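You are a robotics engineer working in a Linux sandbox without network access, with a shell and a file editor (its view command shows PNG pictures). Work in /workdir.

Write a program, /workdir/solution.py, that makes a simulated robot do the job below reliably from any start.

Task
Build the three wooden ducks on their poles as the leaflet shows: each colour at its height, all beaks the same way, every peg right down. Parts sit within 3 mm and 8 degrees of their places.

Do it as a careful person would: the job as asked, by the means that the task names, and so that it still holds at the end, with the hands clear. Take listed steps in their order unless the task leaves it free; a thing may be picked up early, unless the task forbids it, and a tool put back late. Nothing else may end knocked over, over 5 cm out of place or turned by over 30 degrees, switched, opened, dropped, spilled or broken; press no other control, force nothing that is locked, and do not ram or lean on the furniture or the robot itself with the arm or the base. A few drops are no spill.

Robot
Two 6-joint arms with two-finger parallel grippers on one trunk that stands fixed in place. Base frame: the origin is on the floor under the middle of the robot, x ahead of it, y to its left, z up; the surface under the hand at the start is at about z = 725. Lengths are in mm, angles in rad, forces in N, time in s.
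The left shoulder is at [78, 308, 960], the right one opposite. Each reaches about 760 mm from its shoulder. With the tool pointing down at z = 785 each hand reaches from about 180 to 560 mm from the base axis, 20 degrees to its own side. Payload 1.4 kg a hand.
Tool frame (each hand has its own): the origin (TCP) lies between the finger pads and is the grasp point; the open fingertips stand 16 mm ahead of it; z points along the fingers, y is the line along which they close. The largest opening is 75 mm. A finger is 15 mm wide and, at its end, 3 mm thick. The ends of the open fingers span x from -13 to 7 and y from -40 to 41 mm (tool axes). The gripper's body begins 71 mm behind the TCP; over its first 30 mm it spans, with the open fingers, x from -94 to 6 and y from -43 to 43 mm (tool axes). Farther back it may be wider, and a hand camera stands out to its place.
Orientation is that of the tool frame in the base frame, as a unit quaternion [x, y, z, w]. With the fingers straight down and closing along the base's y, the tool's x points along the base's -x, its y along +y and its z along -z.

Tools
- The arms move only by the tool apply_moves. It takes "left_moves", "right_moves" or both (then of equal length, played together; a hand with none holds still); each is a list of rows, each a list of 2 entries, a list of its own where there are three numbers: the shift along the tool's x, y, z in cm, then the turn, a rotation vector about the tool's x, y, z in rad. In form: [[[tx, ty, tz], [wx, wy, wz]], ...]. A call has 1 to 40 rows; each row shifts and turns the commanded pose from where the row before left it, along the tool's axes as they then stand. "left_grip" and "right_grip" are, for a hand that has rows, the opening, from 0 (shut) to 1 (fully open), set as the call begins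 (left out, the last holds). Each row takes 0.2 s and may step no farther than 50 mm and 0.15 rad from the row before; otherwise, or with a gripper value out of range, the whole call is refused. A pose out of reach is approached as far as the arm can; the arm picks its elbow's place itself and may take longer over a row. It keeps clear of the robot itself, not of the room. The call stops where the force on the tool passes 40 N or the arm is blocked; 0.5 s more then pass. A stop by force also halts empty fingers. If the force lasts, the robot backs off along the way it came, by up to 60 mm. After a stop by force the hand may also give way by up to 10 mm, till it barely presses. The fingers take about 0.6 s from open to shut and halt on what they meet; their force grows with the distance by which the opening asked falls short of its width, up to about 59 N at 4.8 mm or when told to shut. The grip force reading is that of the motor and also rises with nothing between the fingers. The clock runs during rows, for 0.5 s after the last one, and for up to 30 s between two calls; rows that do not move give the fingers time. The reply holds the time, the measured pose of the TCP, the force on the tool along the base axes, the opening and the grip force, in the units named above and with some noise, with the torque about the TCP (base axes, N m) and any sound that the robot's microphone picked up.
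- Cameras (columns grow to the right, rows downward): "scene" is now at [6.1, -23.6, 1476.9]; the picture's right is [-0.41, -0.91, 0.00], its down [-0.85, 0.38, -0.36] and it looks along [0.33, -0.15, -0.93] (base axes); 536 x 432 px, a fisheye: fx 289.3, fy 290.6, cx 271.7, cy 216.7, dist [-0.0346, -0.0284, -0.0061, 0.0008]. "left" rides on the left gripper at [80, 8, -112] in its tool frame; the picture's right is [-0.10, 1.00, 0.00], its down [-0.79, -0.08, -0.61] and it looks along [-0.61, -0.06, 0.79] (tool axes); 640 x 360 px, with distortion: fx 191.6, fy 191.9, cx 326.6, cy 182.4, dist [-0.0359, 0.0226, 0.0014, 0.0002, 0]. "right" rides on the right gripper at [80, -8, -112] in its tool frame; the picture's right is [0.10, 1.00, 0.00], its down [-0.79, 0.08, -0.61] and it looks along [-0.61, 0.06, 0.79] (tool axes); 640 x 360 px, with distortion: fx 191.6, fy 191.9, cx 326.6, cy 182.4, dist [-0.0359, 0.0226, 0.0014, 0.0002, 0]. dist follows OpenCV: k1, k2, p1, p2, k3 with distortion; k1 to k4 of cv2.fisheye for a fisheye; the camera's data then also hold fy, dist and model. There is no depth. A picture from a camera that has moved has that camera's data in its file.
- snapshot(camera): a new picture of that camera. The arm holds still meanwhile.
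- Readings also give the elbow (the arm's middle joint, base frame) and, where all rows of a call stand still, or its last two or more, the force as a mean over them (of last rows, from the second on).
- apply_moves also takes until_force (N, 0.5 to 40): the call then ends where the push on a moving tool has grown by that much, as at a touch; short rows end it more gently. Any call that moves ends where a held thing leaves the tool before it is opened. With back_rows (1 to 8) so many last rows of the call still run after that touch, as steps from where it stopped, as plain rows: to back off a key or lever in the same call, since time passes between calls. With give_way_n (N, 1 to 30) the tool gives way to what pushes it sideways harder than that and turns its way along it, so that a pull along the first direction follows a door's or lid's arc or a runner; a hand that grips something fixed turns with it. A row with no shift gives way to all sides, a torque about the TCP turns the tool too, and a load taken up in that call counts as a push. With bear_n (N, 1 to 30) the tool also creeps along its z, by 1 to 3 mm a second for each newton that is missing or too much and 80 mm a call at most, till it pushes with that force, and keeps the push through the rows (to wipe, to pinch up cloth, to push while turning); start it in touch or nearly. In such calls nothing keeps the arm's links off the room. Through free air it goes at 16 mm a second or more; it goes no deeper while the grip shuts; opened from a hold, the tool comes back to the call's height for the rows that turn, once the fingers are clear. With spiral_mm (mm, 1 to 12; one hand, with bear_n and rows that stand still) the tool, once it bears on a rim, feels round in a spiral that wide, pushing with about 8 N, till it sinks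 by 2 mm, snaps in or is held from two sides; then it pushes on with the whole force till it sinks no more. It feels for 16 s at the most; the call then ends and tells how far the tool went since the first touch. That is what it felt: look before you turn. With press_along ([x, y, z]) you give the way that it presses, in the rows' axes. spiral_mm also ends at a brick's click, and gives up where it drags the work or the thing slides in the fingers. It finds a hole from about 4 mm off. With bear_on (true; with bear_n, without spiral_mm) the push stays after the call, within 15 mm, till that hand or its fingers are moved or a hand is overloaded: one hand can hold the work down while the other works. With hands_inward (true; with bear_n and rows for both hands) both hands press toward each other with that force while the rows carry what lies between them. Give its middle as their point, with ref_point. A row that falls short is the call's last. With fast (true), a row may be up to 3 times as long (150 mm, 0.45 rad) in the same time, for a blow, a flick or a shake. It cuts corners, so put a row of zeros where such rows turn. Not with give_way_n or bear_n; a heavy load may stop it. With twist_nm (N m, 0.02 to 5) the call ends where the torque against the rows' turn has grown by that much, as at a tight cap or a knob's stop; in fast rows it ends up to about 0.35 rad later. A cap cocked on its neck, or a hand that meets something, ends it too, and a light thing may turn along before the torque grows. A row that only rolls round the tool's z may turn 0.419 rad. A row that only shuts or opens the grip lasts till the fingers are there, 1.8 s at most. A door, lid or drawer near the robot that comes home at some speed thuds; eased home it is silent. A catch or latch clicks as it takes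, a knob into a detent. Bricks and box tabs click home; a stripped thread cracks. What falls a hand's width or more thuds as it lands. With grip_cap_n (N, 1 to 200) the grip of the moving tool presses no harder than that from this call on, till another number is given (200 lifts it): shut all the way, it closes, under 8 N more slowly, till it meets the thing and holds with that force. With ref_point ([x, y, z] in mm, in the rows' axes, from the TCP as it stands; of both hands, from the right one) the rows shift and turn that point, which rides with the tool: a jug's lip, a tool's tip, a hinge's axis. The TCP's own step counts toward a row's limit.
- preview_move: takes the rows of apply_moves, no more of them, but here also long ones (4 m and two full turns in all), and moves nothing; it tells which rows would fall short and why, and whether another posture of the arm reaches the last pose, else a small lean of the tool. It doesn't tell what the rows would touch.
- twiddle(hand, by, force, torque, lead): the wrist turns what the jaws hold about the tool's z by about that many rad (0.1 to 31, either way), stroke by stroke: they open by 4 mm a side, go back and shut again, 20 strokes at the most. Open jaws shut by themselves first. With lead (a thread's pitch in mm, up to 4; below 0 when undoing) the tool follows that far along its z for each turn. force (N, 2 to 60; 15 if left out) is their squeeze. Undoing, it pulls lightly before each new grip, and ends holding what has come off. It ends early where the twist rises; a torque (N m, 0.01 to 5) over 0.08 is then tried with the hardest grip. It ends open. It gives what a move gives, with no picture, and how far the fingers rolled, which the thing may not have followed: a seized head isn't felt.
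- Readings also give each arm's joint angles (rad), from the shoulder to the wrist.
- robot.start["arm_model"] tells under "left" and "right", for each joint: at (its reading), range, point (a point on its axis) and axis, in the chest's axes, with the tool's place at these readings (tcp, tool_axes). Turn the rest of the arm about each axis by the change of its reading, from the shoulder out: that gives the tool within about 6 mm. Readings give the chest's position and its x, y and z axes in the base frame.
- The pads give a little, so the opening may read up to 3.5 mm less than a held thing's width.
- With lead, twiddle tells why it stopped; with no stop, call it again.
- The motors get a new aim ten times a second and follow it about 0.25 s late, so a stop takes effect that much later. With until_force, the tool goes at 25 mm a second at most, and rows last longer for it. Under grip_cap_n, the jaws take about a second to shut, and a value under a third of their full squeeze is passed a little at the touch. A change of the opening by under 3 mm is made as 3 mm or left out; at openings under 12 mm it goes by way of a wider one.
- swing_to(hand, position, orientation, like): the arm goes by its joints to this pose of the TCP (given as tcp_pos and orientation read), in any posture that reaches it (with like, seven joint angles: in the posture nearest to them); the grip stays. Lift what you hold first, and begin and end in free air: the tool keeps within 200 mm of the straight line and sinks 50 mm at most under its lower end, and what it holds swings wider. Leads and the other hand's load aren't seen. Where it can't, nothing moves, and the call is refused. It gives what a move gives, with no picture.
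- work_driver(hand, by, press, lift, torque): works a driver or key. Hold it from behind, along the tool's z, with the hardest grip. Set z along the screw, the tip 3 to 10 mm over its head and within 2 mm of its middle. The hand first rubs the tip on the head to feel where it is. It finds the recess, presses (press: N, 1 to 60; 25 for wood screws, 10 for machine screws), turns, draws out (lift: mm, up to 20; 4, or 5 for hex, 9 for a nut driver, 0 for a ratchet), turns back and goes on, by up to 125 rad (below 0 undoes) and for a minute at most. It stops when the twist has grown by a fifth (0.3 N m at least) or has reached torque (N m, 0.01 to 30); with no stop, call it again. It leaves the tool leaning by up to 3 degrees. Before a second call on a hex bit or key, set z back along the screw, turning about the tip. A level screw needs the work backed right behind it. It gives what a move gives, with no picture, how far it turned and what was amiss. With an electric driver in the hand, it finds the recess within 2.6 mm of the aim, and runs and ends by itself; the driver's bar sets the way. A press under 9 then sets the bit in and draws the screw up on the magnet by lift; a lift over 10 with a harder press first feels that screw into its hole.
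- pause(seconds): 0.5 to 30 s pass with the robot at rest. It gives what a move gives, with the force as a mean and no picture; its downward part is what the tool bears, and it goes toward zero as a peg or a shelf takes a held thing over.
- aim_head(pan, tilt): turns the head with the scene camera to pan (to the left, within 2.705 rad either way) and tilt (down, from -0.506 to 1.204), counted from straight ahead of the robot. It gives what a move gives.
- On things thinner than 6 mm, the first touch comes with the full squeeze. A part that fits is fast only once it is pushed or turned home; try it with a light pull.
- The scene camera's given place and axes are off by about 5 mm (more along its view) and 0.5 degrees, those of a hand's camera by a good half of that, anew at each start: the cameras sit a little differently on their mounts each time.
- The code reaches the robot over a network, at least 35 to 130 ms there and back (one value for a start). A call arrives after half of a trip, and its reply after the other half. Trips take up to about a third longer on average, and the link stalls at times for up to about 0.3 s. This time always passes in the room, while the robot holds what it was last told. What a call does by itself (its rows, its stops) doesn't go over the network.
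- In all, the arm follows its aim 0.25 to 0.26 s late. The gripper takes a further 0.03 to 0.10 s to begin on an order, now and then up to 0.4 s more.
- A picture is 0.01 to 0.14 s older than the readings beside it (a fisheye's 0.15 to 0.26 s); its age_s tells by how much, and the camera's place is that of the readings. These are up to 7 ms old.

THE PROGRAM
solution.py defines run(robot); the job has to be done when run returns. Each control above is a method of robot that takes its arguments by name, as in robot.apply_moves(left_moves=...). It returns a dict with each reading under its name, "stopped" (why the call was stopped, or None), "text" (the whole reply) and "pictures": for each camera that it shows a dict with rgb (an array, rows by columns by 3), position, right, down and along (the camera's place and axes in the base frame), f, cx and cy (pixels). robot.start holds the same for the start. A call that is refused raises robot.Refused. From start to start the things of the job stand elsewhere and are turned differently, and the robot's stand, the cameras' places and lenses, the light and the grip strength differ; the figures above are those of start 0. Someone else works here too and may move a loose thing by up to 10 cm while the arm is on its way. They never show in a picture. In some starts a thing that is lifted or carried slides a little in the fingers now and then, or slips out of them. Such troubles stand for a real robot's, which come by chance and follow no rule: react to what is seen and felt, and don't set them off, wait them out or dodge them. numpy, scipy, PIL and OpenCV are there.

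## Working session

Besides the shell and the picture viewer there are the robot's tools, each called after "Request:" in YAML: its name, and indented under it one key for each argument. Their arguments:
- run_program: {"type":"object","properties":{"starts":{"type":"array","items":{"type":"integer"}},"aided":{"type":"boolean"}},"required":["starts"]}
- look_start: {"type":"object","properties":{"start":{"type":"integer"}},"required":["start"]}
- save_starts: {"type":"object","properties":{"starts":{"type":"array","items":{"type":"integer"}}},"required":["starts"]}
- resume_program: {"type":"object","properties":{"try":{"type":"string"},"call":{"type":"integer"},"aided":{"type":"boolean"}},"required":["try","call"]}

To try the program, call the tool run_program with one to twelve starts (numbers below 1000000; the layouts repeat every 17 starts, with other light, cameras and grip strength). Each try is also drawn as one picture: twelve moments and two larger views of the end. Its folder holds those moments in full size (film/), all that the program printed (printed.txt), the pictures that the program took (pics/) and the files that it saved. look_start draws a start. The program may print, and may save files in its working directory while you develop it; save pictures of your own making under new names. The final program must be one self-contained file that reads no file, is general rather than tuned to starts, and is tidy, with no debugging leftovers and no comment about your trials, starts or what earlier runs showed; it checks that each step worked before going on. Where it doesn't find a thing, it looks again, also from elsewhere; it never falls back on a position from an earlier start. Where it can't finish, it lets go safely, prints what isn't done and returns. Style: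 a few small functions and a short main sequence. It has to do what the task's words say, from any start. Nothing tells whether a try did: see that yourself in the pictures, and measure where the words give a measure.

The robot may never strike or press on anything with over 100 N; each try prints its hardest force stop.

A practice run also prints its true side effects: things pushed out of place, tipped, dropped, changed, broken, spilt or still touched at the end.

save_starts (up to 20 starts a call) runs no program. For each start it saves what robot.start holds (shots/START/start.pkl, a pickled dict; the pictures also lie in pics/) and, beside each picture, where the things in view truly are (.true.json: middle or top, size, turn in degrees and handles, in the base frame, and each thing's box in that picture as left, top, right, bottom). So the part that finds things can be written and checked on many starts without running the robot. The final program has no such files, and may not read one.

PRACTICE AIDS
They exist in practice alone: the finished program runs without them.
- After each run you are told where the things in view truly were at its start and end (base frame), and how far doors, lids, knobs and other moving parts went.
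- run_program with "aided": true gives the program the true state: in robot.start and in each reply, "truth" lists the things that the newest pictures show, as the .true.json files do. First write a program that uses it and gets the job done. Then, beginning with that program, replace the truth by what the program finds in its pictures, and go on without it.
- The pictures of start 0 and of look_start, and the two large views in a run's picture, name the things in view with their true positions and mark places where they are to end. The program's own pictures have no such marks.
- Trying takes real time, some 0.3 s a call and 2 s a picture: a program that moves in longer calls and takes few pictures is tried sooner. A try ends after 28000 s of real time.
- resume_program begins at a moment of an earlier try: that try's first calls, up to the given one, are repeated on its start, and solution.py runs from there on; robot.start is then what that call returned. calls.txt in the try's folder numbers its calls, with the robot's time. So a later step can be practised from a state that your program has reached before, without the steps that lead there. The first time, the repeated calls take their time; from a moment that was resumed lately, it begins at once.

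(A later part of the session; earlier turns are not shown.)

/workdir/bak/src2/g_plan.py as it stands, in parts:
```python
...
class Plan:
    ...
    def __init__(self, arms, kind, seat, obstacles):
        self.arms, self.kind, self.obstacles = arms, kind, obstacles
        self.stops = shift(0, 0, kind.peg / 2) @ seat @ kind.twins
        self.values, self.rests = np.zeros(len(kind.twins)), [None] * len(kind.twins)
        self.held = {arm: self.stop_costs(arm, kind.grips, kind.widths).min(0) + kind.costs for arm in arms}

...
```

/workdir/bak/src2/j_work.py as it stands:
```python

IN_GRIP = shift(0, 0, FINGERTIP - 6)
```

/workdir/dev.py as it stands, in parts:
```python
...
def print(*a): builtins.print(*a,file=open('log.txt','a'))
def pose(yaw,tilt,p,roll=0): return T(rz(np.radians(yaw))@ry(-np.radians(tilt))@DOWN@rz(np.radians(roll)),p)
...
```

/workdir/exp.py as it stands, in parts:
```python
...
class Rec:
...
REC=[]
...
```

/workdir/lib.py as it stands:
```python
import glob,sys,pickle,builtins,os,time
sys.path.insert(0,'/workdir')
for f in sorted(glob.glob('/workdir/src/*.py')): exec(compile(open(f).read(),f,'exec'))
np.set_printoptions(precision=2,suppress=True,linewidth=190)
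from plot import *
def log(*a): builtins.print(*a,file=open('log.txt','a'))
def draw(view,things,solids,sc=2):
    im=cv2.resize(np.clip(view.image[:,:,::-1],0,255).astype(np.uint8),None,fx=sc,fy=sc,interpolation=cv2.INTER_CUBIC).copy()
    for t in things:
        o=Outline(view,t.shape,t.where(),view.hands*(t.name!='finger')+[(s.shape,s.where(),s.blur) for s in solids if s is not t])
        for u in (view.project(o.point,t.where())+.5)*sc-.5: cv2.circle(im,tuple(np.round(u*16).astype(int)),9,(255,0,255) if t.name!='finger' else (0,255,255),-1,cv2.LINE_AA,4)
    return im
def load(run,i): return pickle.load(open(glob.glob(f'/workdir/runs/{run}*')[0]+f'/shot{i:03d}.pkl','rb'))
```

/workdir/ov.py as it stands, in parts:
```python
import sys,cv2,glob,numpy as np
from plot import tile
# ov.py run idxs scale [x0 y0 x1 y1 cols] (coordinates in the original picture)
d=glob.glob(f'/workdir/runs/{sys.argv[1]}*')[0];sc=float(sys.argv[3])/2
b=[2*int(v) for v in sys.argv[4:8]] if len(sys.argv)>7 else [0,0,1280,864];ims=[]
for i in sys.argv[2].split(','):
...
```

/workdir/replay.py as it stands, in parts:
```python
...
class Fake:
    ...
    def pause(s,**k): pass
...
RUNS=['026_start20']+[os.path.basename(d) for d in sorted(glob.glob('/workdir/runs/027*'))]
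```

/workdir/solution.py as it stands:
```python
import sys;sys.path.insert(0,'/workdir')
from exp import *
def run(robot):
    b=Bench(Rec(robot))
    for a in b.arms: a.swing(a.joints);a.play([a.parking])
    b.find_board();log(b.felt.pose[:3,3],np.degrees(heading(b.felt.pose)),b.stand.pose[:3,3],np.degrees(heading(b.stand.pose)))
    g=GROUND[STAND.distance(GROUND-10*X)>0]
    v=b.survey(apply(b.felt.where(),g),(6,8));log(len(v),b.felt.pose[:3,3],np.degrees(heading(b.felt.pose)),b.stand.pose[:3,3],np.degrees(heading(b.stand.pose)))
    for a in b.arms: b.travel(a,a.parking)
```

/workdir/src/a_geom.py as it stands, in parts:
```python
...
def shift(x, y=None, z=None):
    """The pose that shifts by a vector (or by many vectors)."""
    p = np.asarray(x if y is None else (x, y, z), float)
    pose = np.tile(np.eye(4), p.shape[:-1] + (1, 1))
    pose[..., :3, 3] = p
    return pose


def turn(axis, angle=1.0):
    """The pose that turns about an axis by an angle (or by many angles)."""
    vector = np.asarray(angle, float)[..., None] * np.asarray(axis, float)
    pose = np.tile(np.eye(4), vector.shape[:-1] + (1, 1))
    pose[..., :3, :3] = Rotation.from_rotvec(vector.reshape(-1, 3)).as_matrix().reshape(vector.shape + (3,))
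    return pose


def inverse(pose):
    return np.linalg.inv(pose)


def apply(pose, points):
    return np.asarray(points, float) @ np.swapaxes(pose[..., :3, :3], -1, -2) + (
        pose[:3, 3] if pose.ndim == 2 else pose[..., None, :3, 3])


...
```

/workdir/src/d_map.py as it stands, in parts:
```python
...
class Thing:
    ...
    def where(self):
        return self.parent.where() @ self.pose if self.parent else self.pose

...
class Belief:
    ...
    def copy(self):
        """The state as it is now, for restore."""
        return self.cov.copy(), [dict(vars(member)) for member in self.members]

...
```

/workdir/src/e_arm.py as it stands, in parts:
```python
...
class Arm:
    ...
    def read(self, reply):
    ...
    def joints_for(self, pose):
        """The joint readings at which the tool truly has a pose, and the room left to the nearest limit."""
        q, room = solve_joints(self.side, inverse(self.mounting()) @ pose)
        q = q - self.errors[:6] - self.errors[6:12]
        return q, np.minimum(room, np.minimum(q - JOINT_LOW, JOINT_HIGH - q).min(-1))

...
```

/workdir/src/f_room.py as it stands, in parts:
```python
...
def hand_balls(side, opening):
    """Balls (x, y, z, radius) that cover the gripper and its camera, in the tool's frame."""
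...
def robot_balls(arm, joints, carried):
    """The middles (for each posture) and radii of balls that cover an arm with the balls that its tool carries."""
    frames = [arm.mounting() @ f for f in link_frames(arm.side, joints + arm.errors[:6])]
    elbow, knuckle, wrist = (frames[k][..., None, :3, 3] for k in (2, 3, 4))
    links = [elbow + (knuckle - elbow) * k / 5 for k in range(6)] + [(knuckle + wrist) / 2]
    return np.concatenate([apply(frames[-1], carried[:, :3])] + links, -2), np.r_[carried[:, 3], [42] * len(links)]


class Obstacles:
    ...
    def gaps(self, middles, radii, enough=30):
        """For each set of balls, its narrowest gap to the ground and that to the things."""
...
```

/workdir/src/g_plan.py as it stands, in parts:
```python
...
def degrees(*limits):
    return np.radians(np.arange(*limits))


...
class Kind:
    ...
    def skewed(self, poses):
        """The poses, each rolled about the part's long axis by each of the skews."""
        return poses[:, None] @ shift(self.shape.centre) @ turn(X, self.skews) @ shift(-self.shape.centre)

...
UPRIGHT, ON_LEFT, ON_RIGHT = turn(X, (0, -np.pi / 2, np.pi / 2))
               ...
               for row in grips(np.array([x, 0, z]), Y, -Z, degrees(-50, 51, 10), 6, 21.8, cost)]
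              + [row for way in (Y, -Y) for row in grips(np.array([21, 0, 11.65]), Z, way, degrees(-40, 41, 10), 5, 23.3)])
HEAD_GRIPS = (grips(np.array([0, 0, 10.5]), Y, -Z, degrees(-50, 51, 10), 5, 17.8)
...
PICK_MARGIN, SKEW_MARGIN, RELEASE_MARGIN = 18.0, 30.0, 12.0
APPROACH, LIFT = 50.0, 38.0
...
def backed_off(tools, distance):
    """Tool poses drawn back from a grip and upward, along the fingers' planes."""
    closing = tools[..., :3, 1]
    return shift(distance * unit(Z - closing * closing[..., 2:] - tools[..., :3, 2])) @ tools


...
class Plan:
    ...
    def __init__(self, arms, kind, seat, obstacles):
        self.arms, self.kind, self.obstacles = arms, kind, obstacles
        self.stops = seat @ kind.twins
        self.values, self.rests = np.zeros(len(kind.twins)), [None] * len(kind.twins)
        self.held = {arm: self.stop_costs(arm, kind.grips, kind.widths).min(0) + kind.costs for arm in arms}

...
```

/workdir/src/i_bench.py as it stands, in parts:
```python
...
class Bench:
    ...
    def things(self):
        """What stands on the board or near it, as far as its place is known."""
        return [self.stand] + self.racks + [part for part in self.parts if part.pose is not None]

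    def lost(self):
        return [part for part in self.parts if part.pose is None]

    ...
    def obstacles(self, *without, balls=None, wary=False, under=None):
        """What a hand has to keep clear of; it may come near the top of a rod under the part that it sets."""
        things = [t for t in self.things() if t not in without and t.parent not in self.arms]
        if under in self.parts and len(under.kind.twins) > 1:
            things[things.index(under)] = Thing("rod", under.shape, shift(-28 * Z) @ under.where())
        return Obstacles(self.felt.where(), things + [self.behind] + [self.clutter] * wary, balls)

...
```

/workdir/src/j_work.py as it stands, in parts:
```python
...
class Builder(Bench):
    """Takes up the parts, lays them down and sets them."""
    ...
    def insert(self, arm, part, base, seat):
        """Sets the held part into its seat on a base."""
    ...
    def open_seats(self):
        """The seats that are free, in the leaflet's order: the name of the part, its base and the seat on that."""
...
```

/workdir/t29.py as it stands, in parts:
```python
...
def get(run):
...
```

```bash
cd /workdir; cat src/j_work.py; cat dry.py fdry.sh exp.py lg.sh
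```

```text
# ---------------------------------------------------------------- handling the parts

SQUEEZE, PRESS = 55, 1.2


def squared_up(pose, kind, grip):
    """A part's pose in the tool's frame, once the closing fingers have turned it flat and pushed it to the middle."""
    closing, middle = kind.grips[grip][:3, 1], apply(kind.grips[grip] @ IN_GRIP, 0 * X)
    if len(kind.twins) > 1:
        closing, middle = unit(pose[1, :3] * (1, 1, 0)), middle * Z
    middle_now = apply(pose, middle)
    squaring = Rotation.align_vectors([Y], [pose[:3, :3] @ closing])[0].as_rotvec()
    return shift(middle_now * (1, 0, 1)) @ turn(squaring) @ shift(-middle_now) @ pose


def strays(planned, pose, distance, angle):
    step = step_between(planned, pose)
    return np.linalg.norm(step[:3]) > distance or np.linalg.norm(step[3:]) > angle


class Builder(Bench):
    """Takes up the parts, lays them down and sets them."""

    def pick(self, arm, part, skew, grip):
        """Grips a part and lifts it."""
        kind, planned = part.kind, part.middle()
        relative, width = kind.skewed(np.eye(4)[None])[0, skew] @ kind.grips[grip], kind.widths[grip]
        if len(kind.twins) > 1:
            fixed = shift(-planned) @ part.where() @ relative

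        def target(distance):
            """Round parts are gripped the same way however they turn out to be rolled."""
            if len(kind.twins) == 1:
                return backed_off(part.where() @ relative, distance)
            swing = Rotation.align_vectors([part.where()[:3, 2]], [(fixed @ inverse(relative))[:3, 2]])[0].as_rotvec()
            return backed_off(shift(part.middle()) @ turn(swing) @ fixed, distance)

        def look():
            if self.look([arm], part)[part] < MISSED:
                part.misses = DOUBTED
                raise Mishap(f"the {part.name} is not where it was")
            if strays(goal, target(0), 6, 0.2):
                raise Mishap(f"the {part.name} has moved")

        goal = target(0)
        self.reach(arm, target(APPROACH), width + PICK_MARGIN + SKEW_MARGIN * abs(kind.skews[skew]))
        look()
        back = arm.run_up(target(0), (target(25) - target(0))[:3, 3])
        arm.stroke(target(20), back, 0.8)
        look()
        for attempt in range(3):
            arm.stroke(target(0), back, 0.6)
            look()
            miss = step_between(target(0) @ IN_GRIP, arm.where() @ IN_GRIP)
            note("  grasp miss", miss[:3], np.degrees(miss[3:]))
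            if np.linalg.norm(miss[:3]) < 2.0 + attempt / 2:
                break
        arm.grip(0, grip_cap_n=SQUEEZE)
        arm.play([arm.aim] * 2)
        note("  width", arm.width, width)
        if not -4.5 < arm.width - width < 2.5:
            part.misses = DOUBTED
            arm.grip(width + PICK_MARGIN)
            raise Mishap(f"the fingers did not close on the {part.name}")
        self.belief.hang(part, arm)
        part.pose, part.seat, arm.hold = squared_up(part.pose, kind, grip), None, arm.width
        self.belief.loosen(part, np.array([0.6, 0.3, 0.6, 0.012, 0.03, 0.012]) * (1 + 6 * abs(kind.skews[skew])),
                           inverse(part.pose) @ IN_GRIP)
        self.belief.loosen(part, [0, 0, 0, 0, 0, 0.04 * (len(kind.twins) > 1)])
        self.look([arm], part)
        arm.glide(shift(0, 0, LIFT) @ arm.where())

    def put_down(self, arm, part, stop, rest):
        """Lays the held part down at a stop, from which it comes to lie in a resting pose."""
        goal = stop @ inverse(part.pose)
        self.reach(arm, shift(0, 0, LIFT) @ goal)
        self.look([arm], part)
        tool = stop @ inverse(part.pose)
        if strays(goal, tool, 6, 0.15):
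            raise Mishap(f"the {part.name} has slid in the fingers")
        arm.stroke(shift(0, 0, 12) @ tool, arm.run_up(tool, 20 * Z), 0.8)
        self.look([arm], part)
        arm.glide(shift(0, 0, FELT_Z - 2 - apply(part.where(), part.shape.corners)[:, 2].min()) @ arm.where(), 3)
        self.look([arm], part)
        note("  lowest", apply(part.where(), part.shape.corners)[:, 2].min())
        part.pose, part.parent = shift((part.where() - stop)[:3, 3] * (1, 1, 0)) @ rest, None
        self.belief.reset(part, [3, 3, 1, 0.03, 0.03, 0.05], shift(part.shape.centre))
        self.let_go(arm)
        part.misses = DOUBTED

    def lay_aside(self, arm, part):
        """Lays the held part down wherever there is room."""
        kind, obstacles = part.kind, self.obstacles()
        rests = np.vstack([free_rests(kind, self.felt.where(), obstacles, self.rng) for _ in range(5)])
        stops = kind.lowered(kind.skewed(rests), FELT_Z + 2)
        costs = tool_costs(arm, stops @ inverse(part.pose), arm.width + 3, obstacles) + abs(kind.skews)
        if not np.isfinite(costs.min()):
            raise NoWay(f"there is no place to lay the {part.name} down")
        best = np.unravel_index(costs.argmin(), costs.shape)
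        self.put_down(arm, part, stops[best], rests[best[0]])

    def let_go(self, arm):
        arm.grip(arm.width + RELEASE_MARGIN)
        arm.glide(backed_off(arm.where(), APPROACH))

    def post_lookout(self, arm, point, tools, base):
        """Brings the other arm's camera where it sees a point, clear of an arm that works at these tool poses."""
        other = self.other(arm)
        middles, radii = robot_balls(arm, arm.joints_for(np.array(tools))[0], self.carried(arm, arm.width + RELEASE_MARGIN))
        obstacles = self.obstacles(balls=(middles.reshape(-1, 3), np.tile(radii, len(tools))))
        screens = self.obstacles(base, balls=(middles[0], radii))
        eye = (tools[0] @ arm.camera.pose)[:3, 3]
        for joints in itertools.islice(lookouts(other, point, eye, obstacles, screens, self.rng), 4):
            with contextlib.suppress(NoWay):
                self.follow_route(other, joints, 75)
                note("  lookout", other.camera.where()[:3, 3] - point, "own", eye - point)
                return [other, arm]
        note("  NO LOOKOUT")
        return [arm]

    def insert(self, arm, part, base, seat):
        """Sets the held part into its seat on a base."""
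        peg = part.kind.peg

        def place():
            """The seat, turned halfway from how its base stands to how the leaflet has it."""
            pose = base.where() @ seat
            return pose @ turn(step_between(pose, self.stand.where() @ turn(Z, np.pi / 2))[3:] / 2)

        def target(gap):
            return shift(0, 0, peg + gap) @ place() @ inverse(part.pose)

        def offset():
            """From the place where the peg meets the hole to the part."""
            return (part.where() - base.where() @ seat)[:3, 3] - peg * Z

        def twist():
            return np.degrees(step_between(base.where() @ seat, part.where())[3:])

        def landing():
            """How far from where it should the peg would land."""
            return np.linalg.norm(offset() + offset()[2] * slant - search)

        def look():
            scores = self.look(eyes, part, *self.chain(base))
            if scores[part] < 0.4 or scores[base] < MISSED:
                base.misses, part.misses = DOUBTED * (scores[base] < MISSED), part.misses + 1
                raise Mishap(f"the {part.name} or its seat is not where it should be")
            if strays(goal, target(0), 10, 0.17):
                raise Mishap(f"the {part.name} has slid in the fingers, or its seat has moved")

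        goal = target(0)
        self.reach(arm, target(LIFT - peg))
        eyes = self.post_lookout(arm, place()[:3, 3], [target(3), target(-peg), target(45), backed_off(target(-peg), APPROACH)], base)
        look()
        give, drift = arm.give(apply(part.where(), 0 * X))
        slant, run_up = drift / -drift[2], give * 14 / drift[2]
        note("  drift", drift)
        arm.stroke(shift(-12 * slant) @ target(0), run_up)
        look()
        for attempt in range(8):
            search = self.rng.normal(0, 0.25 * max(attempt - 1, 0), 3) * (1, 1, 0)
            self.settle(base)
            for k in range(8):
                arm.stroke(shift(search - 3.5 * slant) @ target(0), run_up, 0.6 if attempt + k < 2 else 0.35)
                if landing() < 0.7 + 0.1 * k and offset()[2] > 0.5:
                    look()
                    if landing() < 0.8 + 0.1 * k:
                        break
            note("  hover", k, offset(), offset() + offset()[2] * slant, twist())
            arm.lean_on(give * (PRESS + offset()[2] / -drift[2]))
            note("    lean", offset())
            for radius in (2, 3, 3):
                if offset()[2] < -3.5:
                    break
                arm.stir(shift(search) @ target(0), give * PRESS, radius)
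                note("    stir", offset())
            self.shake(arm, base)
            look()
            note("    seen", offset(), twist())
            for _ in range(2):
                if offset()[2] > -2.5 or np.linalg.norm(offset()[:2]) > 2.5:
                    break
                arm.stir(shift(0, 0, -peg - offset()[2]) @ arm.where(), give * PRESS, 1.5, 2)
                note("  pressed", offset())
                arm.stir(arm.where(), give * 0.2, 1)
                self.shake(arm, base)
                look()
                note("  seat", offset(), twist(), arm.force)
                if offset()[2] < -0.65 * peg and np.linalg.norm(offset()[:2]) < 2.5:
                    return self.leave(arm, part, base, seat, eyes)
        raise Mishap(f"the {part.name} does not go in")

    def leave(self, arm, part, base, seat, eyes):
        """Lets a part go in its seat and sees that it stays there, right down."""
        self.belief.hang(part, base)
        part.seat = seat
        self.settle(part)
        self.belief.loosen(part, [0, 0, 2, 0, 0, 0.03])
        self.let_go(arm)
        score = self.look(eyes, part)[part]
        note("  after %.2f" % score, step_between(seat, part.pose) * (1, 1, 1, 57, 57, 57))
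        if not score > SEEN or strays(seat, part.pose, 1.5, 0.15):
            part.misses = DOUBTED
        self.settle(part)

    def chain(self, thing):
        """A set part and the parts under it."""
        return [] if thing is self.stand else [thing] + self.chain(thing.parent)

    def shake(self, arm, base):
        """Allows for what a push does to the grip, the joints under it and the stand."""
        self.allow_slip(arm)
        for part in self.chain(base):
            self.belief.loosen(part, [0.15, 0.15, 0.1, 0.015, 0.015, 0.02])
        self.belief.loosen(self.stand, [0.4, 0.4, 0, 0, 0, 0.004])

    def settle(self, thing):
        """Left alone, the parts stand upright on their shoulders; only their turn in the holes stays."""
        for part in self.chain(thing):
            part.pose = part.seat @ turn(Z, np.clip(heading(inverse(part.seat) @ part.pose), -0.07, 0.07))
            self.belief.reset(part, [0.2, 0.2, 0.2, 0.003, 0.003, 0.02])

    def open_seats(self):
        """The seats that are free, in the leaflet's order: the name of the part, its base and the seat on that."""
        seats = []
        for tint, pole, y in DUCKS:
            base, seat = self.stand, shift(0, y, STAND_HEIGHT) @ turn(Z, np.pi / 2)
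            for level, name in enumerate((pole, f"{tint} body", "neck", "head")):
                above = [part for part in self.on(base) if part.name == name]
                if not above:
                    seats.append((level, name, base, seat))
                    break
                base, seat = above[0], above[0].kind.socket
        return [row[1:] for row in sorted(seats, key=lambda row: row[0])]

    def take_up(self, plan, parts):
        """Picks the one of these parts that is the easiest to bring to the plan's seat."""
        for level in range(4):
            (cost, *how), part = min(((plan.best_pick(p.where(), self.obstacles(p)), p) for p in parts), key=lambda row: row[0][0])
            if cost < 2.5 + 1.5 * level or (level > 1 and np.isfinite(cost)):
                arm, skew, grip = how
                note("PICK", part.name, arm.name, "cost %.1f level %d skew %.2f" % (cost, level, part.kind.skews[skew]),
                     "at", part.kind.grips[grip][:3, 3], "z", (part.where() @ part.kind.grips[grip])[:3, 2], "call", self.robot.calls)
                self.pick(arm, part, skew, grip)
                return part
            plan.extend(free_rests(plan.kind, self.felt.where(), plan.obstacles, self.rng))
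        raise NoWay(f"the {parts[0].name} cannot be brought to its place")

    def bring(self, name, base, seat):
        """Takes a part of this name one stage on: to its seat, or to a place where it can be gripped better."""
        parts = [p for p in self.parts if p.name == name and p.pose is not None and p.seat is None]
        held = [part for arm in self.arms for part in self.on(arm)]
        if held and (held[0] not in parts or held[0].misses >= DOUBTED):
            return self.lay_aside(held[0].parent, held[0])
        if not parts:
            raise Mishap(f"no {name} was found")
        plan = Plan(self.arms, parts[0].kind, base.where() @ seat, self.obstacles(*parts[:len(parts) == 1], under=base))
        part = held[0] if held else self.take_up(plan, parts)
        arm, plan.obstacles = part.parent, self.obstacles(under=base)
        for level in range(4):
            costs = plan.stop_costs(arm, inverse(part.pose)[None], arm.width + 1)[:, 0]
            if np.isfinite(costs.min()):
                break
            plan.extend(free_rests(plan.kind, self.felt.where(), plan.obstacles, self.rng))
        else:
            return self.lay_aside(arm, part)
        best = costs.argmin()
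        note("TO", best, "cost %.1f" % costs[best], plan.stops[best][:3, 3], "z", (plan.stops[best] @ inverse(part.pose))[:3, 2], "call", self.robot.calls)
        if plan.rests[best] is not None:
            return self.put_down(arm, part, plan.stops[best], plan.rests[best])
        self.belief.hang(part, arm, inverse(part.kind.twins[best]))
        self.insert(arm, part, base, seat)

    def recover(self):
        """After a mishap: notes what has left the fingers, and lifts the hands clear."""
        self.robot.pause(seconds=0.5)
        for arm in self.arms:
            if not arm.aim_known:
                arm.swing(arm.joints_for(shift(0, 0, 15) @ arm.where())[0])
            for part in self.on(arm):
                if arm.width < arm.hold - 5:
                    self.lose(part)
                    arm.grip(40)
            if self.felt.pose is not None and min(self.obstacles().gaps(*robot_balls(arm, arm.joints, self.carried(arm)))) < 20:
                arm.glide(shift(0, 0, 30) @ arm.where() if self.on(arm) else backed_off(arm.where(), 30))
        for part in self.parts:
            if part.seat is not None:
                self.settle(part)

    def build(self):
        """Works on till every seat is filled and every part has been seen in it."""
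        if self.felt.pose is None:
            self.find_stand()
        while True:
            self.find_parts()
            if not self.open_seats():
                self.check([part for part in self.parts if part.seat is not None])
                if not self.open_seats():
                    return
            else:
                self.bring(*self.open_seats()[0])


def run(robot):
    builder = Builder(robot)
    for arm in builder.arms:
        arm.swing(arm.joints)
        arm.play([arm.parking])
    for _ in range(MOST_MISHAPS):
        try:
            builder.build()
            break
        except Mishap as mishap:
            print(mishap)
            note("MISHAP", mishap, "call", robot.calls)
            builder.recover()
    for arm in builder.arms:
        builder.park(arm)
    for name, _, _ in builder.open_seats():
        print(f"Not done: the {name} and what goes on it")


MOST_MISHAPS = 8
# planner feasibility without a robot
from t29 import *
import lib
class Stub:
    calls=0
def dry(run):
    _,d=get(run);b=Builder(Fake(run));b.robot=Stub;b.felt.pose=d['felt'];b.stand.pose=d['stand'];out=[]
    for t in d['truth']:
        n=t['name'].replace('duck ','');p=[p for p in b.lost() if p.name==n][0];c=t['centre'].copy()
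        R=turn(Z,np.radians(t['yaw']+180))@(ON_LEFT if t['tilt']>80 else UPRIGHT)
        if 5<t['tilt']<80:
            r=apply(inverse(d['felt']),c);o=Y*np.sign(r[1]) if abs(r[1])-410>abs(r[0])-145 else X*np.sign(r[0]);R=turn(np.cross(Z,o),np.radians(t['tilt']))@R
        p.pose=shift(c)@R@shift(-p.shape.centre)
        low=apply(p.pose,p.shape.corners)[:,2].min()
        if low<725: p.pose=shift(0,0,725-low)@p.pose
    def play(a,path,opening=None,**k):
        a.joints=a.aim=np.array(path[-1]);a.pose=tool_pose(a.side,a.joints)
        if opening: a.width=opening
    Arm.play=play
    for a in b.arms: a.play([a.parking])
    def pick(arm,part,skew,grip):
        k=part.kind;T=part.where()@k.skewed(np.eye(4)[None])[0,skew]@k.grips[grip]
        b.reach(arm,backed_off(T,APPROACH),k.widths[grip]+PICK_MARGIN);part.parent=arm;part.pose=inverse(k.grips[grip]);arm.width=k.widths[grip]-1;arm.play([arm.joints_for(shift(0,0,LIFT)@T)[0]])
    def put(arm,part,stop,rest):
        b.reach(arm,shift(0,0,LIFT)@stop@inverse(part.pose));arm.play([arm.joints_for(backed_off(stop@inverse(part.pose),APPROACH))[0]],arm.width+12);part.parent=None;part.pose=rest
    def ins(arm,part,base,seat):
        T=lambda g:shift(0,0,part.kind.peg+g)@base.where()@seat@inverse(part.pose);peg=part.kind.peg
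        gap=b.obstacles(base).gaps(*robot_balls(arm,arm.joints_for(T(-peg))[0],hand_balls(arm.side,arm.width)))[1]
        b.reach(arm,T(LIFT-peg));e=b.post_lookout(arm,(base.where()@seat)[:3,3],[T(3),T(-peg),T(45),backed_off(T(-peg),APPROACH)],base)
        out.append('g%d'%gap*int(gap<15)+('' if len(e)>1 else ' NOLOOK'));arm.play([arm.joints_for(backed_off(T(-peg),APPROACH))[0]],arm.width+12);part.parent=base;part.pose=part.seat=seat
    b.pick,b.put_down,b.insert=pick,put,ins;b.allow_slip=lambda a:0
    b.belief.hang=lambda p,a,tw: setattr(p,'pose',p.pose@tw)
    def nt(*w):
        if w[0]=='PICK': out.append(' '+w[1][0]+w[1].split()[-1][0]+w[2][0].upper()+w[3].split()[1]+('h%d'%min(w[5][2],KINDS[w[1]].socket[2,3]-w[5][2]) if 'long' in w[1] else ''))
    lib.note=nt;t0=time.time();fails=0
    while b.open_seats() and fails<3 and len(out)<80:
        try: b.bring(*b.open_seats()[0])
        except Mishap as e: out.append(' !!'+str(e));fails+=1
    print(run[-2:],'%ds'%(time.time()-t0),''.join(out),flush=True)
for k in sys.argv[1:]: dry(RUNS[int(k)])
export OMP_NUM_THREADS=1 OPENBLAS_NUM_THREADS=1; (timeout 550 python3 dry.py 0 1 2 3 4 5 6 > v/o1.txt 2>v/e1.txt & timeout 550 python3 dry.py 7 8 9 10 11 12 > v/o2.txt 2>v/e2.txt; wait); cat v/o1.txt v/o2.txt; tail -qn 4 v/e1.txt v/e2.txt
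import lib
from lib import *
D=np.radians
lib.note=log
class Rec:
    def __init__(s,r): s.r=r;s.start=r.start;s.Refused=r.Refused;s.last=dict(r.start);s.n=0;s.calls=0;s.truth=None
    def __getattr__(s,k):
        def f(**kw):
            o=getattr(s.r,k)(**kw);s.calls+=1
            if o.get('stopped'): log('STOP',k,o['stopped'])
            if k=='snapshot':
                c=kw['camera'];p=dict(o['pictures'][c]);p['read']={k:v for k,v in s.last.items() if k not in('pictures','text')};p['cam']=c;p['truth']=s.truth=o.get('truth')
                pickle.dump(p,open(f'shot{s.n:03d}.pkl','wb'));s.n+=1
            else: s.last.update(o)
            return o
        return f
REC=[]
_look=Bench.look
def look(s,arms,*a,**k):
    b=[x.where() for x in arms];t0=time.process_time();sc=_look(s,arms,*a,**k);n=s.robot.n-len(arms)
    log('    shot',n,''.join(x.name[0] for x in arms),*[(x.where()[:3,3]-p[:3,3]).round(1) for x,p in zip(arms,b)],' '.join('%s %.2f'%(t.name[:8],v) for t,v in sc.items() if v is not None and (t in getattr(s,'watch',()) or t is s.felt or t is s.stand)),'t %.1f'%(time.process_time()-t0))
    for j,(x,v) in enumerate(zip(arms,s.views)):
        REC.append(dict(i=n+j,arm=x.name,cam=v.pose,felt=s.felt.where(),things=[(t.name,t.where(),t.parent and t.parent.name,sc.get(t)) for t in s.things()],hands=[h[1] for h in v.hands],errors=x.errors))
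        cv2.imwrite(f'o{n+j:03d}.jpg',draw(v,[s.felt]+s.things(),s.things()),[1,88])
    pickle.dump(REC,open('rec.pkl','wb'));return sc
Bench.look=look
#!/bin/bash
# lg.sh run [grep -v pattern]
grep -v "${2:-shot\|width\|grasp}" /workdir/runs/$1*/log.txt | sed 's/  */ /g; s/\[ /[/g' | cut -c1-${3:-125}
```

```bash
cd /workdir; cat replay.py | head -40; cat t32.py | head -40; bash fdry.sh
```

```text
import lib
from lib import *
class Fake:
    def __init__(s,run):
        s.shots=[pickle.load(open(f,'rb')) for f in sorted(glob.glob(glob.glob(f'/workdir/runs/{run}*')[0]+'/shot*.pkl'))]
        first={c:[p for p in s.shots if p['cam']==c][0] for c in('left','right')}
        s.start={k:v for c in first for k,v in first[c]['read'].items() if k.startswith(c)};s.start['pictures']=first;s.n=0
    def aim_head(s,**k): pass
    def pause(s,**k): pass
    def snapshot(s,camera):
        p=s.shots[s.n];assert p['cam']==camera;s.n+=1;return {'pictures':{camera:p}}
def begin(run):
    r=Fake(run);b=Bench(r);b.find_stand()
    while r.shots[r.n]['cam']=='scene': r.n+=1
    return b
def step(b):
    p=b.robot.shots[b.robot.n]
    for a in b.arms: a.read(p['read'])
    a=b.arms[p['cam']=='right'];return a,b.look([a],extra=a.fingers)
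def truth(b):
    """true things, carried into the believed frame"""
    tr={}
    for p in b.robot.shots:
        for t in p['truth'] or []:
            if any(w in t['name'] for w in('pole','duck neck','duck head','body')): tr[t['name'],tuple(np.round(np.array(t['centre'])/20))]=t
    out=[]
    for t in tr.values():
        if all(np.linalg.norm(np.subtract(t['centre'],o['centre']))>8 for o in out): out.append(t)
    c=[t for t in out if 'long pole' in t['name']][0]['centre'];M=b.felt.where()@shift(-c[0]-100,-c[1]-340,-734)
    return [dict(t,centre=apply(M,t['centre'])) for t in out]
RUNS=['026_start20']+[os.path.basename(d) for d in sorted(glob.glob('/workdir/runs/027*'))]
from t29 import *
ims=[]
for run,k,tint in (('027_start23','head','white'),('027_start26','head','white'),('027_start24','neck','wood')):
    views,d=get(run);felt=d['felt'];things=[Thing('stand',STAND,d['stand'])]+[Thing('rack',RACK,felt@shift(p)) for p in RACKS_ON_BOARD]
    K=KINDS[k];F=Finder(views,felt,things,Part('n',K,tint));T=[t for t in d['truth'] if k in t['name']]
    G=pickle.load(open(f'v/g_{run}_{k}.pkl','rb'))
    if k=='neck':
        c=[t['centre'] for t in T if t['centre'][2]<758 and t['tilt']<5][0];P=resting_places(felt,d['stand']);P=P[np.linalg.norm(P[:,:2,3]-c[:2],axis=1)<20];print(apply(inverse(felt),P[:,:3,3]).round().tolist())
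        S=F.sights(c[None])[0];print([v.sample(F.tints[v][0],v.project(c[None])) for v in S],[sweep(v,K.shape,(shift(c)@shift(-K.shape.centre))[None],np.zeros((1,3))) for v in S]);continue
    R=sorted([F.refine(g) for g in G[:9]],key=lambda r:-r[0])
    for t in T:
        sc,p=[r for r in R if np.linalg.norm(t['centre']-apply(r[1],K.shape.centre))<22][0];c=apply(p,K.shape.centre);S=F.sights(c[None])[0];ch=[]
        for v in S:
            px=v.project(box(range(-130,131,10),range(-390,391,10),[0]),felt);ref=np.median(v.sample(v.image,px[v.shows(px)&(v.sample(v.green,px)>0)]),0)
            l=np.log(v.sample(v.image,v.project(F.tip.mean(0)[None],p))[0]+3)-np.log(ref+3);ch.append((l[::2]-l[1]).round(2).tolist())
        print(run[-2:],'%.2f'%sc,(c-t['centre']).round(1),t['tilt'],ch)
        if np.linalg.norm(c-t['centre'])>4:
            row=[cv2.getRectSubPix(draw(v,[Thing('n',K.shape,p)],things,3),(250,220),tuple(map(float,v.project(c)*3))) for v in S];ims.append(np.hstack(row+[0*row[0]]*(5-len(row))))
cv2.imwrite('v/a.png',np.vstack(ims))
20 16s  spR0.5 mpR0.1 lpR0.2h57 rbL2.8 rbR0.4 NOLOOK bbL3.5 bbL0.6 ybL4.3 ybL0.4 nnR0.6 nnR0.8g13 nnR4.4 nnR0.7 hhL0.8 !!the head cannot be brought to its place !!the head cannot be brought to its place !!the head cannot be brought to its place
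17 13s  spR0.5 mpR0.1 lpR0.2h57 rbL1.3 bbL2.7 bbR1.2 ybL2.4 ybR0.9 nnR0.6 nnR0.8g13 nnR0.8 hhL1.4 !!the head cannot be brought to its place !!the head cannot be brought to its place !!the head cannot be brought to its place
18 12s  spL1.2 mpR0.1 lpR0.2h57 rbL3.7 rbL1.3 bbL2.9 bbL0.4 ybL3.2 ybL0.8 nnL0.6 nnR0.8g13 nnR1.2 hhL0.4 !!the head cannot be brought to its place !!the head cannot be brought to its place !!the head cannot be brought to its place
19 41s  spR0.4 mpR0.1 lpR0.2h57 !!the red body cannot be brought to its place !!the red body cannot be brought to its place !!the red body cannot be brought to its place
21 12s  spR0.4 mpR0.1 lpR0.2h57 rbL3.2 rbL0.8 bbR2.8 bbR0.4 NOLOOK ybR3.5 ybL0.4 nnR0.8 nnR0.9g13 nnR2.1 hhL1.0 !!the head cannot be brought to its place !!the head cannot be brought to its place !!the head cannot be brought to its place
23 19s  spL0.5 mpL0.1 lpL0.2h57 rbL0.7 bbR1.3 ybL0.9 nnL0.6 nnR0.8g13 nnL0.7 hhL0.6 hhL1.0 hhL2.1 hhL0.4
24 15s  spR0.5 mpR0.1 lpR0.2h57 rbL2.7 rbL1.2 bbR3.1 bbR0.7 NOLOOK ybL3.5 ybR1.0 NOLOOK nnR0.6 nnR1.4 nnR1.2 hhL0.8 !!the head cannot be brought to its place !!the head cannot be brought to its place !!the head cannot be brought to its place
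26 18s  spR0.5 mpR0.1 lpR0.2h57 rbL0.7 bbR0.9 ybL1.4 nnL0.6 nnR0.8g13 nnR0.6 hhL0.8 hhL2.2 hhR0.7 hhL1.7
27 17s  spR0.5 mpR0.1 lpR0.2h57 rbR3.5 rbR1.1 NOLOOK bbL3.2 bbL0.4 ybL2.9 ybL0.4 nnL0.6 nnR1.2g13 nnR1.1 hhL2.1 hhL0.4 !!the head cannot be brought to its place !!the head cannot be brought to its place !!the head cannot be brought to its place
28 18s  spR0.5 mpR0.1 lpR0.2h57 rbL5.9 rbL2.7 bbL3.6 bbL0.8 ybL4.9 ybL1.1 nnL0.6 nnR0.8g13 nnR0.9 hhL0.7 !!the head cannot be brought to its place !!the head cannot be brought to its place !!the head cannot be brought to its place
29 54s  spR0.5 mpR0.1 lpR0.2h57 rbL2.2 rbL0.7 bbR0.9 ybR1.5 nnR0.6 nnR0.8g13 nnR0.6 hhL0.9 hhL4.1 hhR2.1 hhL2.7 hhR0.4
31 41s  spL0.9 mpR0.1 lpR0.2h57 !!the red body cannot be brought to its place !!the red body cannot be brought to its place !!the red body cannot be brought to its place
32 23s  spR0.6 mpR0.1 lpR0.2h57 rbL1.1 bbL2.3 bbR0.7 ybL0.7 nnL0.6 nnR0.8g13 nnR0.7 hhL0.6 hhL2.3 hhR0.8 hhL1.9
```

```bash
cd /workdir; cat > t33.py <<'E'
from t29 import *
class Stub: calls=0
run=RUNS[0]
_,d=get(run);b=Builder(Fake(run));b.robot=Stub;b.felt.pose=d['felt'];b.stand.pose=d['stand']
print(b.stand.pose[:3,3])
def put(name,base,seat):
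    p=[p for p in b.lost() if p.name==name][0];p.parent=base;p.pose=p.seat=seat;return p
for i in range(10): put(*b.open_seats()[0])
name,base,seat=b.open_seats()[0];K=KINDS['head'];S=base.where()@seat;print(S[:3,3]-b.stand.pose[:3,3])
ob=b.obstacles(under=base)
for arm in b.arms:
  print(arm.name)
  for i,(g,w) in enumerate(zip(K.grips,K.widths)):
    T=S@g;r=[]
    for mv in (T,backed_off(T,APPROACH),shift(0,0,LIFT)@T):
        q,room=arm.joints_for(mv);r+=[room,ob.gaps(*robot_balls(arm,q,hand_balls(arm.side,w+6)))[1]]
    if r[0]>0.0: print(i,w,'z',T[:3,2],'x',T[:3,0],np.array(r))
E
python3 t33.py
```

```text
[ 572.19 -104.33  734.  ]
[ -0.05 -77.2  189.3 ]
left
48 44.2 z [ 0.94 -0.    0.34] x [ 0.34 -0.   -0.94] [ 0.14 -3.32  0.16 30.    0.19 30.  ]
50 44.2 z [ 0.98 -0.    0.17] x [ 0.17 -0.   -0.98] [ 0.29 -2.48  0.5  30.    0.3  30.  ]
52 44.2 z [ 1. -0. -0.] x [-0.  0. -1.] [ 0.3  -0.45  0.47 30.    0.27 30.  ]
54 44.2 z [ 0.98 -0.   -0.17] x [-0.17  0.   -0.98] [ 0.17 -0.75  0.27 30.    0.1  30.  ]
right
52 44.2 z [ 1. -0. -0.] x [-0.  0. -1.] [ 0.29 -0.45  0.38 30.    0.44 30.  ]
54 44.2 z [ 0.98 -0.   -0.17] x [-0.17  0.   -0.98] [ 0.67 -0.75  0.75 30.    0.82 30.  ]
56 44.2 z [ 0.94 -0.   -0.34] x [-0.34  0.   -0.94] [ 0.96 -1.02  0.92 30.    1.03 30.  ]
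58 44.2 z [ 0.87 -0.   -0.5 ] x [-0.5   0.   -0.87] [ 1.14 -1.11  1.14 30.    1.23 30.  ]
60 44.2 z [ 0.77 -0.   -0.64] x [-0.64  0.   -0.77] [ 1.29 -1.02  1.2  30.    1.11 30.  ]
62 44.2 z [ 0.64 -0.   -0.77] x [-0.77  0.   -0.64] [ 0.86 -0.76  0.77 30.    0.68 30.  ]
64 44.2 z [ 0.5  -0.   -0.87] x [-0.87  0.   -0.5 ] [ 0.43 -0.34  0.3  30.    0.25 30.  ]
66 44.2 z [ 0.34 -0.   -0.94] x [-0.94  0.   -0.34] [ 0.01  0.24 -0.15 30.   -0.17 30.  ]
```

```bash
cd /workdir; python3 - <<'E'
s=open('src/g_plan.py').read()
s=s.replace("self.stops = seat @ kind.twins\n","self.stops = shift(0, 0, kind.peg / 2) @ seat @ kind.twins\n")
open('src/g_plan.py','w').write(s)
E
cat > t33.py <<'E'
from t29 import *
class Stub: calls=0
run=RUNS[int(sys.argv[1])]
_,d=get(run);b=Builder(Fake(run));b.robot=Stub;b.felt.pose=d['felt'];b.stand.pose=d['stand']
for t in d['truth']:
        n=t['name'].replace('duck ','');p=[p for p in b.lost() if p.name==n][0];c=t['centre'].copy()
        R=turn(Z,np.radians(t['yaw']+180))@(ON_LEFT if t['tilt']>80 else UPRIGHT)
        print(n,apply(inverse(d['felt']),c),t['yaw'],t['tilt'])
        if 5<t['tilt']<80:
            r=apply(inverse(d['felt']),c);o=Y*np.sign(r[1]) if abs(r[1])-410>abs(r[0])-145 else X*np.sign(r[0]);R=turn(np.cross(Z,o),np.radians(t['tilt']))@R
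        p.pose=shift(c)@R@shift(-p.shape.centre)
        low=apply(p.pose,p.shape.corners)[:,2].min()
        if low<725: p.pose=shift(0,0,725-low)@p.pose
print(b.stand.pose[:3,3],b.felt.pose[:3,3])
p=[p for p in b.parts if p.name=='red body'][0];K=p.kind;print(p.pose)
ob=b.obstacles(p)
for arm in b.arms:
  print(arm.name)
  for sk in range(5):
   for i,(g,w) in enumerate(zip(K.grips,K.widths)):
    T=K.skewed(p.pose[None])[0,sk]@g;r=[]
    for mv in (T,backed_off(T,APPROACH),shift(0,0,LIFT)@T):
        q,room=arm.joints_for(mv);r+=[room,*ob.gaps(*robot_balls(arm,q,hand_balls(arm.side,w+PICK_MARGIN+SKEW_MARGIN*abs(K.skews[sk]))))]
    if r[0]>0.0 and r[1]>-3 and (sk==2 or r[1]>0): print(sk,i,w,'z',T[:3,2],'x',T[:3,0],np.array(r))
E
python3 t33.py 3 | head -90
```

```text
short pole [-100. -280.   49.] -90.0 0
red body [-168.   44.    2.] 90.0 90
neck [-103. -149.   28.] 158.0 0
head [-94. 321.   9.] -112.0 0
long pole [-100. -340.   79.] -90.0 0
yellow body [-161.  183.    7.] 96.0 0
neck [ -85. -396.   28.] 18.0 0
head [-163.  399.    4.] 13.0 20
middle pole [-100. -220.   64.] -90.0 0
blue body [ 36. 251.  16.] 3.0 0
neck [ -57. -247.   28.] 146.0 0
head [-155.  310.    0.] -105.0 0
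[565.53  38.93 734.  ] [555.59  39.15 734.  ]
[[ -0.     0.     1.   371.51]
 [ -1.    -0.    -0.    76.73]
 [  0.    -1.     0.   736.  ]
 [  0.     0.     0.     1.  ]]
left
2 110 23.3 z [ 0.   -0.64 -0.77] x [ 0.    0.77 -0.64] [ 0.93  2.7   9.9   0.91 30.   30.    0.93 30.   30.  ]
2 111 23.3 z [ 0.   -0.64 -0.77] x [-0.   -0.77  0.64] [  0.11  -2.03 -11.33   0.18  30.    30.     0.11  30.    23.52]
2 112 23.3 z [ 0.   -0.5  -0.87] x [ 0.    0.87 -0.5 ] [ 1.09  2.7  30.    1.06 30.   30.    1.09 30.   30.  ]
2 113 23.3 z [ 0.   -0.5  -0.87] x [-0.   -0.87  0.5 ] [ 0.09  1.73  7.16  0.13 30.   30.    0.09 30.   30.  ]
2 114 23.3 z [ 0.   -0.34 -0.94] x [ 0.    0.94 -0.34] [ 1.13  2.73 30.    1.   30.   30.    1.03 30.   30.  ]
2 115 23.3 z [ 0.   -0.34 -0.94] x [-0.   -0.94  0.34] [ 0.05  2.52 27.63  0.07 30.   30.    0.05 30.   30.  ]
2 116 23.3 z [ 0.   -0.17 -0.98] x [ 0.    0.98 -0.17] [ 0.98  2.87 30.    0.84 30.   30.    0.87 30.   30.  ]
2 118 23.3 z [ 0. -0. -1.] x [0. 1. 0.] [ 0.8   3.13 30.    0.66 30.   30.    0.69 30.   30.  ]
2 120 23.3 z [ 0.    0.17 -0.98] x [0.   0.98 0.17] [ 0.6   2.79 30.    0.46 30.   30.    0.5  30.   30.  ]
2 122 23.3 z [ 0.    0.34 -0.94] x [0.   0.94 0.34] [ 0.37  2.59 30.    0.22 30.   30.    0.29 30.   30.  ]
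2 124 23.3 z [ 0.    0.5  -0.87] x [0.   0.87 0.5 ] [ 0.09  1.81 30.   -0.12 30.   30.    0.02 30.   30.  ]
right
2 119 23.3 z [ 0. -0. -1.] x [-0. -1.  0.] [ 0.22  3.13 30.    0.16 30.   30.    0.18 30.   30.  ]
2 121 23.3 z [ 0.    0.17 -0.98] x [-0.   -0.98 -0.17] [ 0.55  2.9  30.    0.52 30.   30.    0.51 30.   30.  ]
2 123 23.3 z [ 0.    0.34 -0.94] x [-0.   -0.94 -0.34] [ 0.87  2.75 30.    0.87 30.   30.    0.83 30.   30.  ]
2 125 23.3 z [ 0.    0.5  -0.87] x [-0.   -0.87 -0.5 ] [ 1.16  2.73 30.    1.12 30.   30.    1.14 30.   30.  ]
2 127 23.3 z [ 0.    0.64 -0.77] x [-0.   -0.77 -0.64] [ 1.03  2.72 30.    1.01 30.   30.    1.03 30.   30.  ]
```

```bash
cd /workdir; python3 - <<'E'
s=open('src/g_plan.py').read()
s=s.replace("Z, way, degrees(-40, 41, 10), 5, 23.3)","Z, way, degrees(-40, 41, 10), 2, 23.3)")
open('src/g_plan.py','w').write(s)
E
bash fdry.sh
```

```text
20 47s  spR0.4 mpR0.1 lpR0.2h57 rbL2.5 rbR0.1 bbL2.9 bbL0.2 ybL3.9 ybL0.2 nnR0.2 nnR0.8g13 nnR4.1 nnR0.5 hhL0.8 hhL3.6 hhR2.1g0 hhL4.9 hhR0.4
17 36s  spR0.5 mpR0.1 lpR0.2h57 rbL1.3 bbL2.7 bbL0.3 ybL2.5 ybR1.0 nnR0.2 nnR0.7g13 nnR0.6 hhL1.4 hhL3.8 hhR2.1g0 hhL2.3 hhR0.4
18 16s  spL1.1 mpR0.1 lpR0.2h57 rbL2.9 rbL0.5 bbL2.7 bbL0.3 ybL2.9 ybL0.4 nnL0.2 nnR0.7g13 nnR1.3 hhL0.4 hhL3.7 hhR2.2g-1 hhL2.5 hhL0.6
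19 24s  spR0.5 mpR0.1 lpR0.2h57 rbL3.8 rbL1.5 bbL2.9 bbL0.5 ybL2.9 ybL0.4 nnL0.2 nnR0.7g13 nnR0.7 hhL0.7 hhL3.8 hhR2.1g0 hhL2.5 hhL0.4
21 17s  spR0.4 mpR0.1 lpR0.2h57 rbL2.9 rbL0.4 bbR2.7 bbR0.3 NOLOOK ybR3.2 ybL0.1 nnR0.5 nnR0.7g13 nnR1.8 hhL1.1 hhL3.6 hhR2.1g0 hhL2.5 hhR0.5
23 16s  spL0.4 mpL0.1 lpL0.2h57 rbL0.7 bbR1.4 ybL1.0 nnL0.2 nnR0.7g13 nnL0.5 hhL0.6 hhL1.1 hhL2.1 hhL0.4
24 26s  spR0.5 mpR0.1 lpR0.2h57 rbL2.6 rbR0.2 bbL2.7 bbL0.2 ybL3.0 ybL0.5 nnR0.3 nnR1.4g13 nnR0.9 hhL0.8 hhR2.6g-1 hhL2.5 hhR0.4
26 33s  spR0.5 mpR0.1 lpR0.2h57 rbL0.7 bbR1.0 ybL1.4 nnL0.2 nnR0.7g13 nnR0.2 hhL0.8 hhL2.3 hhR0.8 hhL1.9 hhL0.4
27 42s  spR0.5 mpR0.1 lpR0.2h57 rbR3.0 rbL0.5 bbL2.8 bbL0.3 ybL2.6 ybL0.1 nnL0.2 nnR1.1g13 nnR1.0 hhL2.1 hhL0.4 hhL3.8 hhR2.1g0 hhL4.1 hhR1.1
28 28s  spR0.5 mpR0.1 lpR0.2h57 rbL5.1 rbL2.1 bbR4.0 bbL1.1 ybL3.9 ybL0.5 nnL0.2 nnR0.7g13 nnR0.6 hhL0.7 hhL2.6g-1 hhL2.4 hhL0.4
29 46s  spR0.5 mpR0.1 lpR0.2h57 rbL2.2 rbL0.7 bbR1.0 ybR1.5 nnR0.2 nnR0.7g13 nnR0.3 hhL0.9 hhL4.1 hhR2.1g0 hhL2.7 hhR0.4
31 35s  spL0.9 mpR0.1 lpR0.2h57 rbL4.3 rbL1.9 bbL2.8 bbL0.4 ybL2.8 ybL0.4 nnL0.2 nnR0.7g13 nnR0.4 hhL0.7 hhL3.7 hhR2.2g0 hhL3.4 hhL0.4
32 23s  spR0.6 mpR0.1 lpR0.2h57 rbL1.1 bbL2.3 bbR0.7 ybL0.8 nnL0.2 nnR0.7g13 nnR0.4 hhL0.7 hhL2.4 hhR0.9 hhL1.9
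```

```bash
cd /workdir; python3 - <<'E'
s=open('src/j_work.py').read()
s=s.replace("""        self.robot.pause(seconds=0.5)
        for arm in self.arms:
            if not arm.aim_known:""","""        reply = self.robot.pause(seconds=0.5)
        for arm in self.arms:
            arm.read(reply)
            if not arm.aim_known:""")
open('src/j_work.py','w').write(s)
s=open('exp.py').read()
s=s.replace("if v is not None and (t in getattr(s,'watch',()) or t is s.felt or t is s.stand))","if t in a or (v==v and (t is s.felt or t is s.stand)))")
s=s.replace("draw(v,[s.felt]+s.things(),s.things()),[1,88])","draw(v,[s.felt]+s.things(),s.things()),[1,80])")
s=s.replace("    pickle.dump(REC,open('rec.pkl','wb'));return sc","    return sc")
s+='''
def main(robot):
    import traceback
    r=Rec(robot);t0=time.time()
    try: lib.run(r)
    except Exception: log(traceback.format_exc());builtins.print(traceback.format_exc()[-300:])
    pickle.dump(REC,open('rec.pkl','wb'));log('END calls',r.calls,'shots',r.n,'real %d'%(time.time()-t0),'time',r.last.get('time_s'))
'''
open('exp.py','w').write(s)
open('solution.py','w').write('''import sys
sys.path.insert(0,'/workdir')
import exp
def run(robot): exp.main(robot)
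''')
E
df -h /workdir | tail -1; du -sh runs; cat ov.py
```

```text
/dev/vda        252G  3.9G   78G   5% /
2.3G	runs
import sys,cv2,glob,numpy as np
from plot import tile
# ov.py run idxs scale [x0 y0 x1 y1 cols] (coordinates in the original picture)
d=glob.glob(f'/workdir/runs/{sys.argv[1]}*')[0];sc=float(sys.argv[3])/2
b=[2*int(v) for v in sys.argv[4:8]] if len(sys.argv)>7 else [0,0,1280,864];ims=[]
for i in sys.argv[2].split(','):
    im=cv2.resize(cv2.imread(f'{d}/o{int(i):03d}.jpg')[b[1]:b[3],b[0]:b[2]],None,fx=sc,fy=sc,interpolation=cv2.INTER_AREA if sc<1 else cv2.INTER_CUBIC);cv2.putText(im,i,(5,22),0,.7,(0,255,255),2);ims.append(im)
tile(ims,min(len(ims),int(sys.argv[8]) if len(sys.argv)>8 else 2))
```

Request:
run_program:
  starts: [8]
  aided: true

```text
start 8: the program ran to its end; ended at 1040 s after 356 calls; force stops 0; side effects: sotdae pole1 is still touched; picture: runs/028_start8/film.png
truly, at the start (base frame, mm): short pole middle [400.0, -295.0, 783.0], turned -90.0 degrees; red duck body middle [489.0, 284.0, 750.0], turned 175.0 degrees; duck neck middle [359.0, -34.0, 762.0], turned -19.0 degrees; duck head middle [342.0, 242.0, 734.0], turned -100.0 degrees; long pole middle [400.0, -355.0, 813.0], turned -90.0 degrees; yellow duck body middle [384.0, 67.0, 750.0], turned 0.0 degrees; duck neck middle [534.0, -357.0, 762.0], turned -134.0 degrees; duck head middle [359.0, 333.0, 743.0], turned -118.0 degrees; middle pole middle [400.0, -235.0, 798.0], turned -90.0 degrees; blue duck body middle [494.0, 222.0, 750.0], turned -15.0 degrees; duck neck middle [369.0, -432.0, 753.0], turned 27.0 degrees; duck head middle [388.0, 173.0, 743.0], turned 27.0 degrees; walnut stand middle [510.0, -15.0, 749.0], turned -90.0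 degrees; duck kit board middle [500.0, -15.0, 736.0], turned -90.0 degrees
truly, at the end (base frame, mm): short pole middle [400.0, -295.0, 783.0], turned -90.0 degrees; red duck body middle [484.0, 304.0, 754.0], turned -165.0 degrees; duck neck middle [359.0, -34.0, 762.0], turned -19.0 degrees; duck head middle [342.0, 242.0, 734.0], turned -100.0 degrees; long pole middle [171.0, 459.0, 970.0], turned 132.0 degrees; yellow duck body middle [384.0, 67.0, 750.0], turned 0.0 degrees; duck neck middle [534.0, -357.0, 762.0], turned -134.0 degrees; duck head middle [359.0, 333.0, 743.0], turned -118.0 degrees; middle pole middle [400.0, -235.0, 798.0], turned -90.0 degrees; blue duck body middle [486.0, 256.0, 750.0], turned 64.0 degrees; duck neck middle [369.0, -432.0, 753.0], turned 27.0 degrees; duck head middle [388.0, 174.0, 743.0], turned 27.0 degrees
truly, parts that move: ginger sweet carton back flap turns from 0 (shut) to 108 (open) degrees: 106 at the start, 106 to 106 on the way, 106 at the end; ginger sweet carton left flap turns from 0 (shut) to 108 (open) degrees: 100 at the start, 100 to 100 on the way, 100 at the end
no short pole was found
the short pole is not where it was
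no short pole was found
the short pole or its seat is not where it should be
the short pole or its seat is not where it should be
there is no place to lay the short pole down
there is no place to lay the short pole down
there is no place to lay the short pole down
Not done: the short pole and what goes on it
Not done: the middle pole and what goes on it
Not done: the long pole and what goes on it
```

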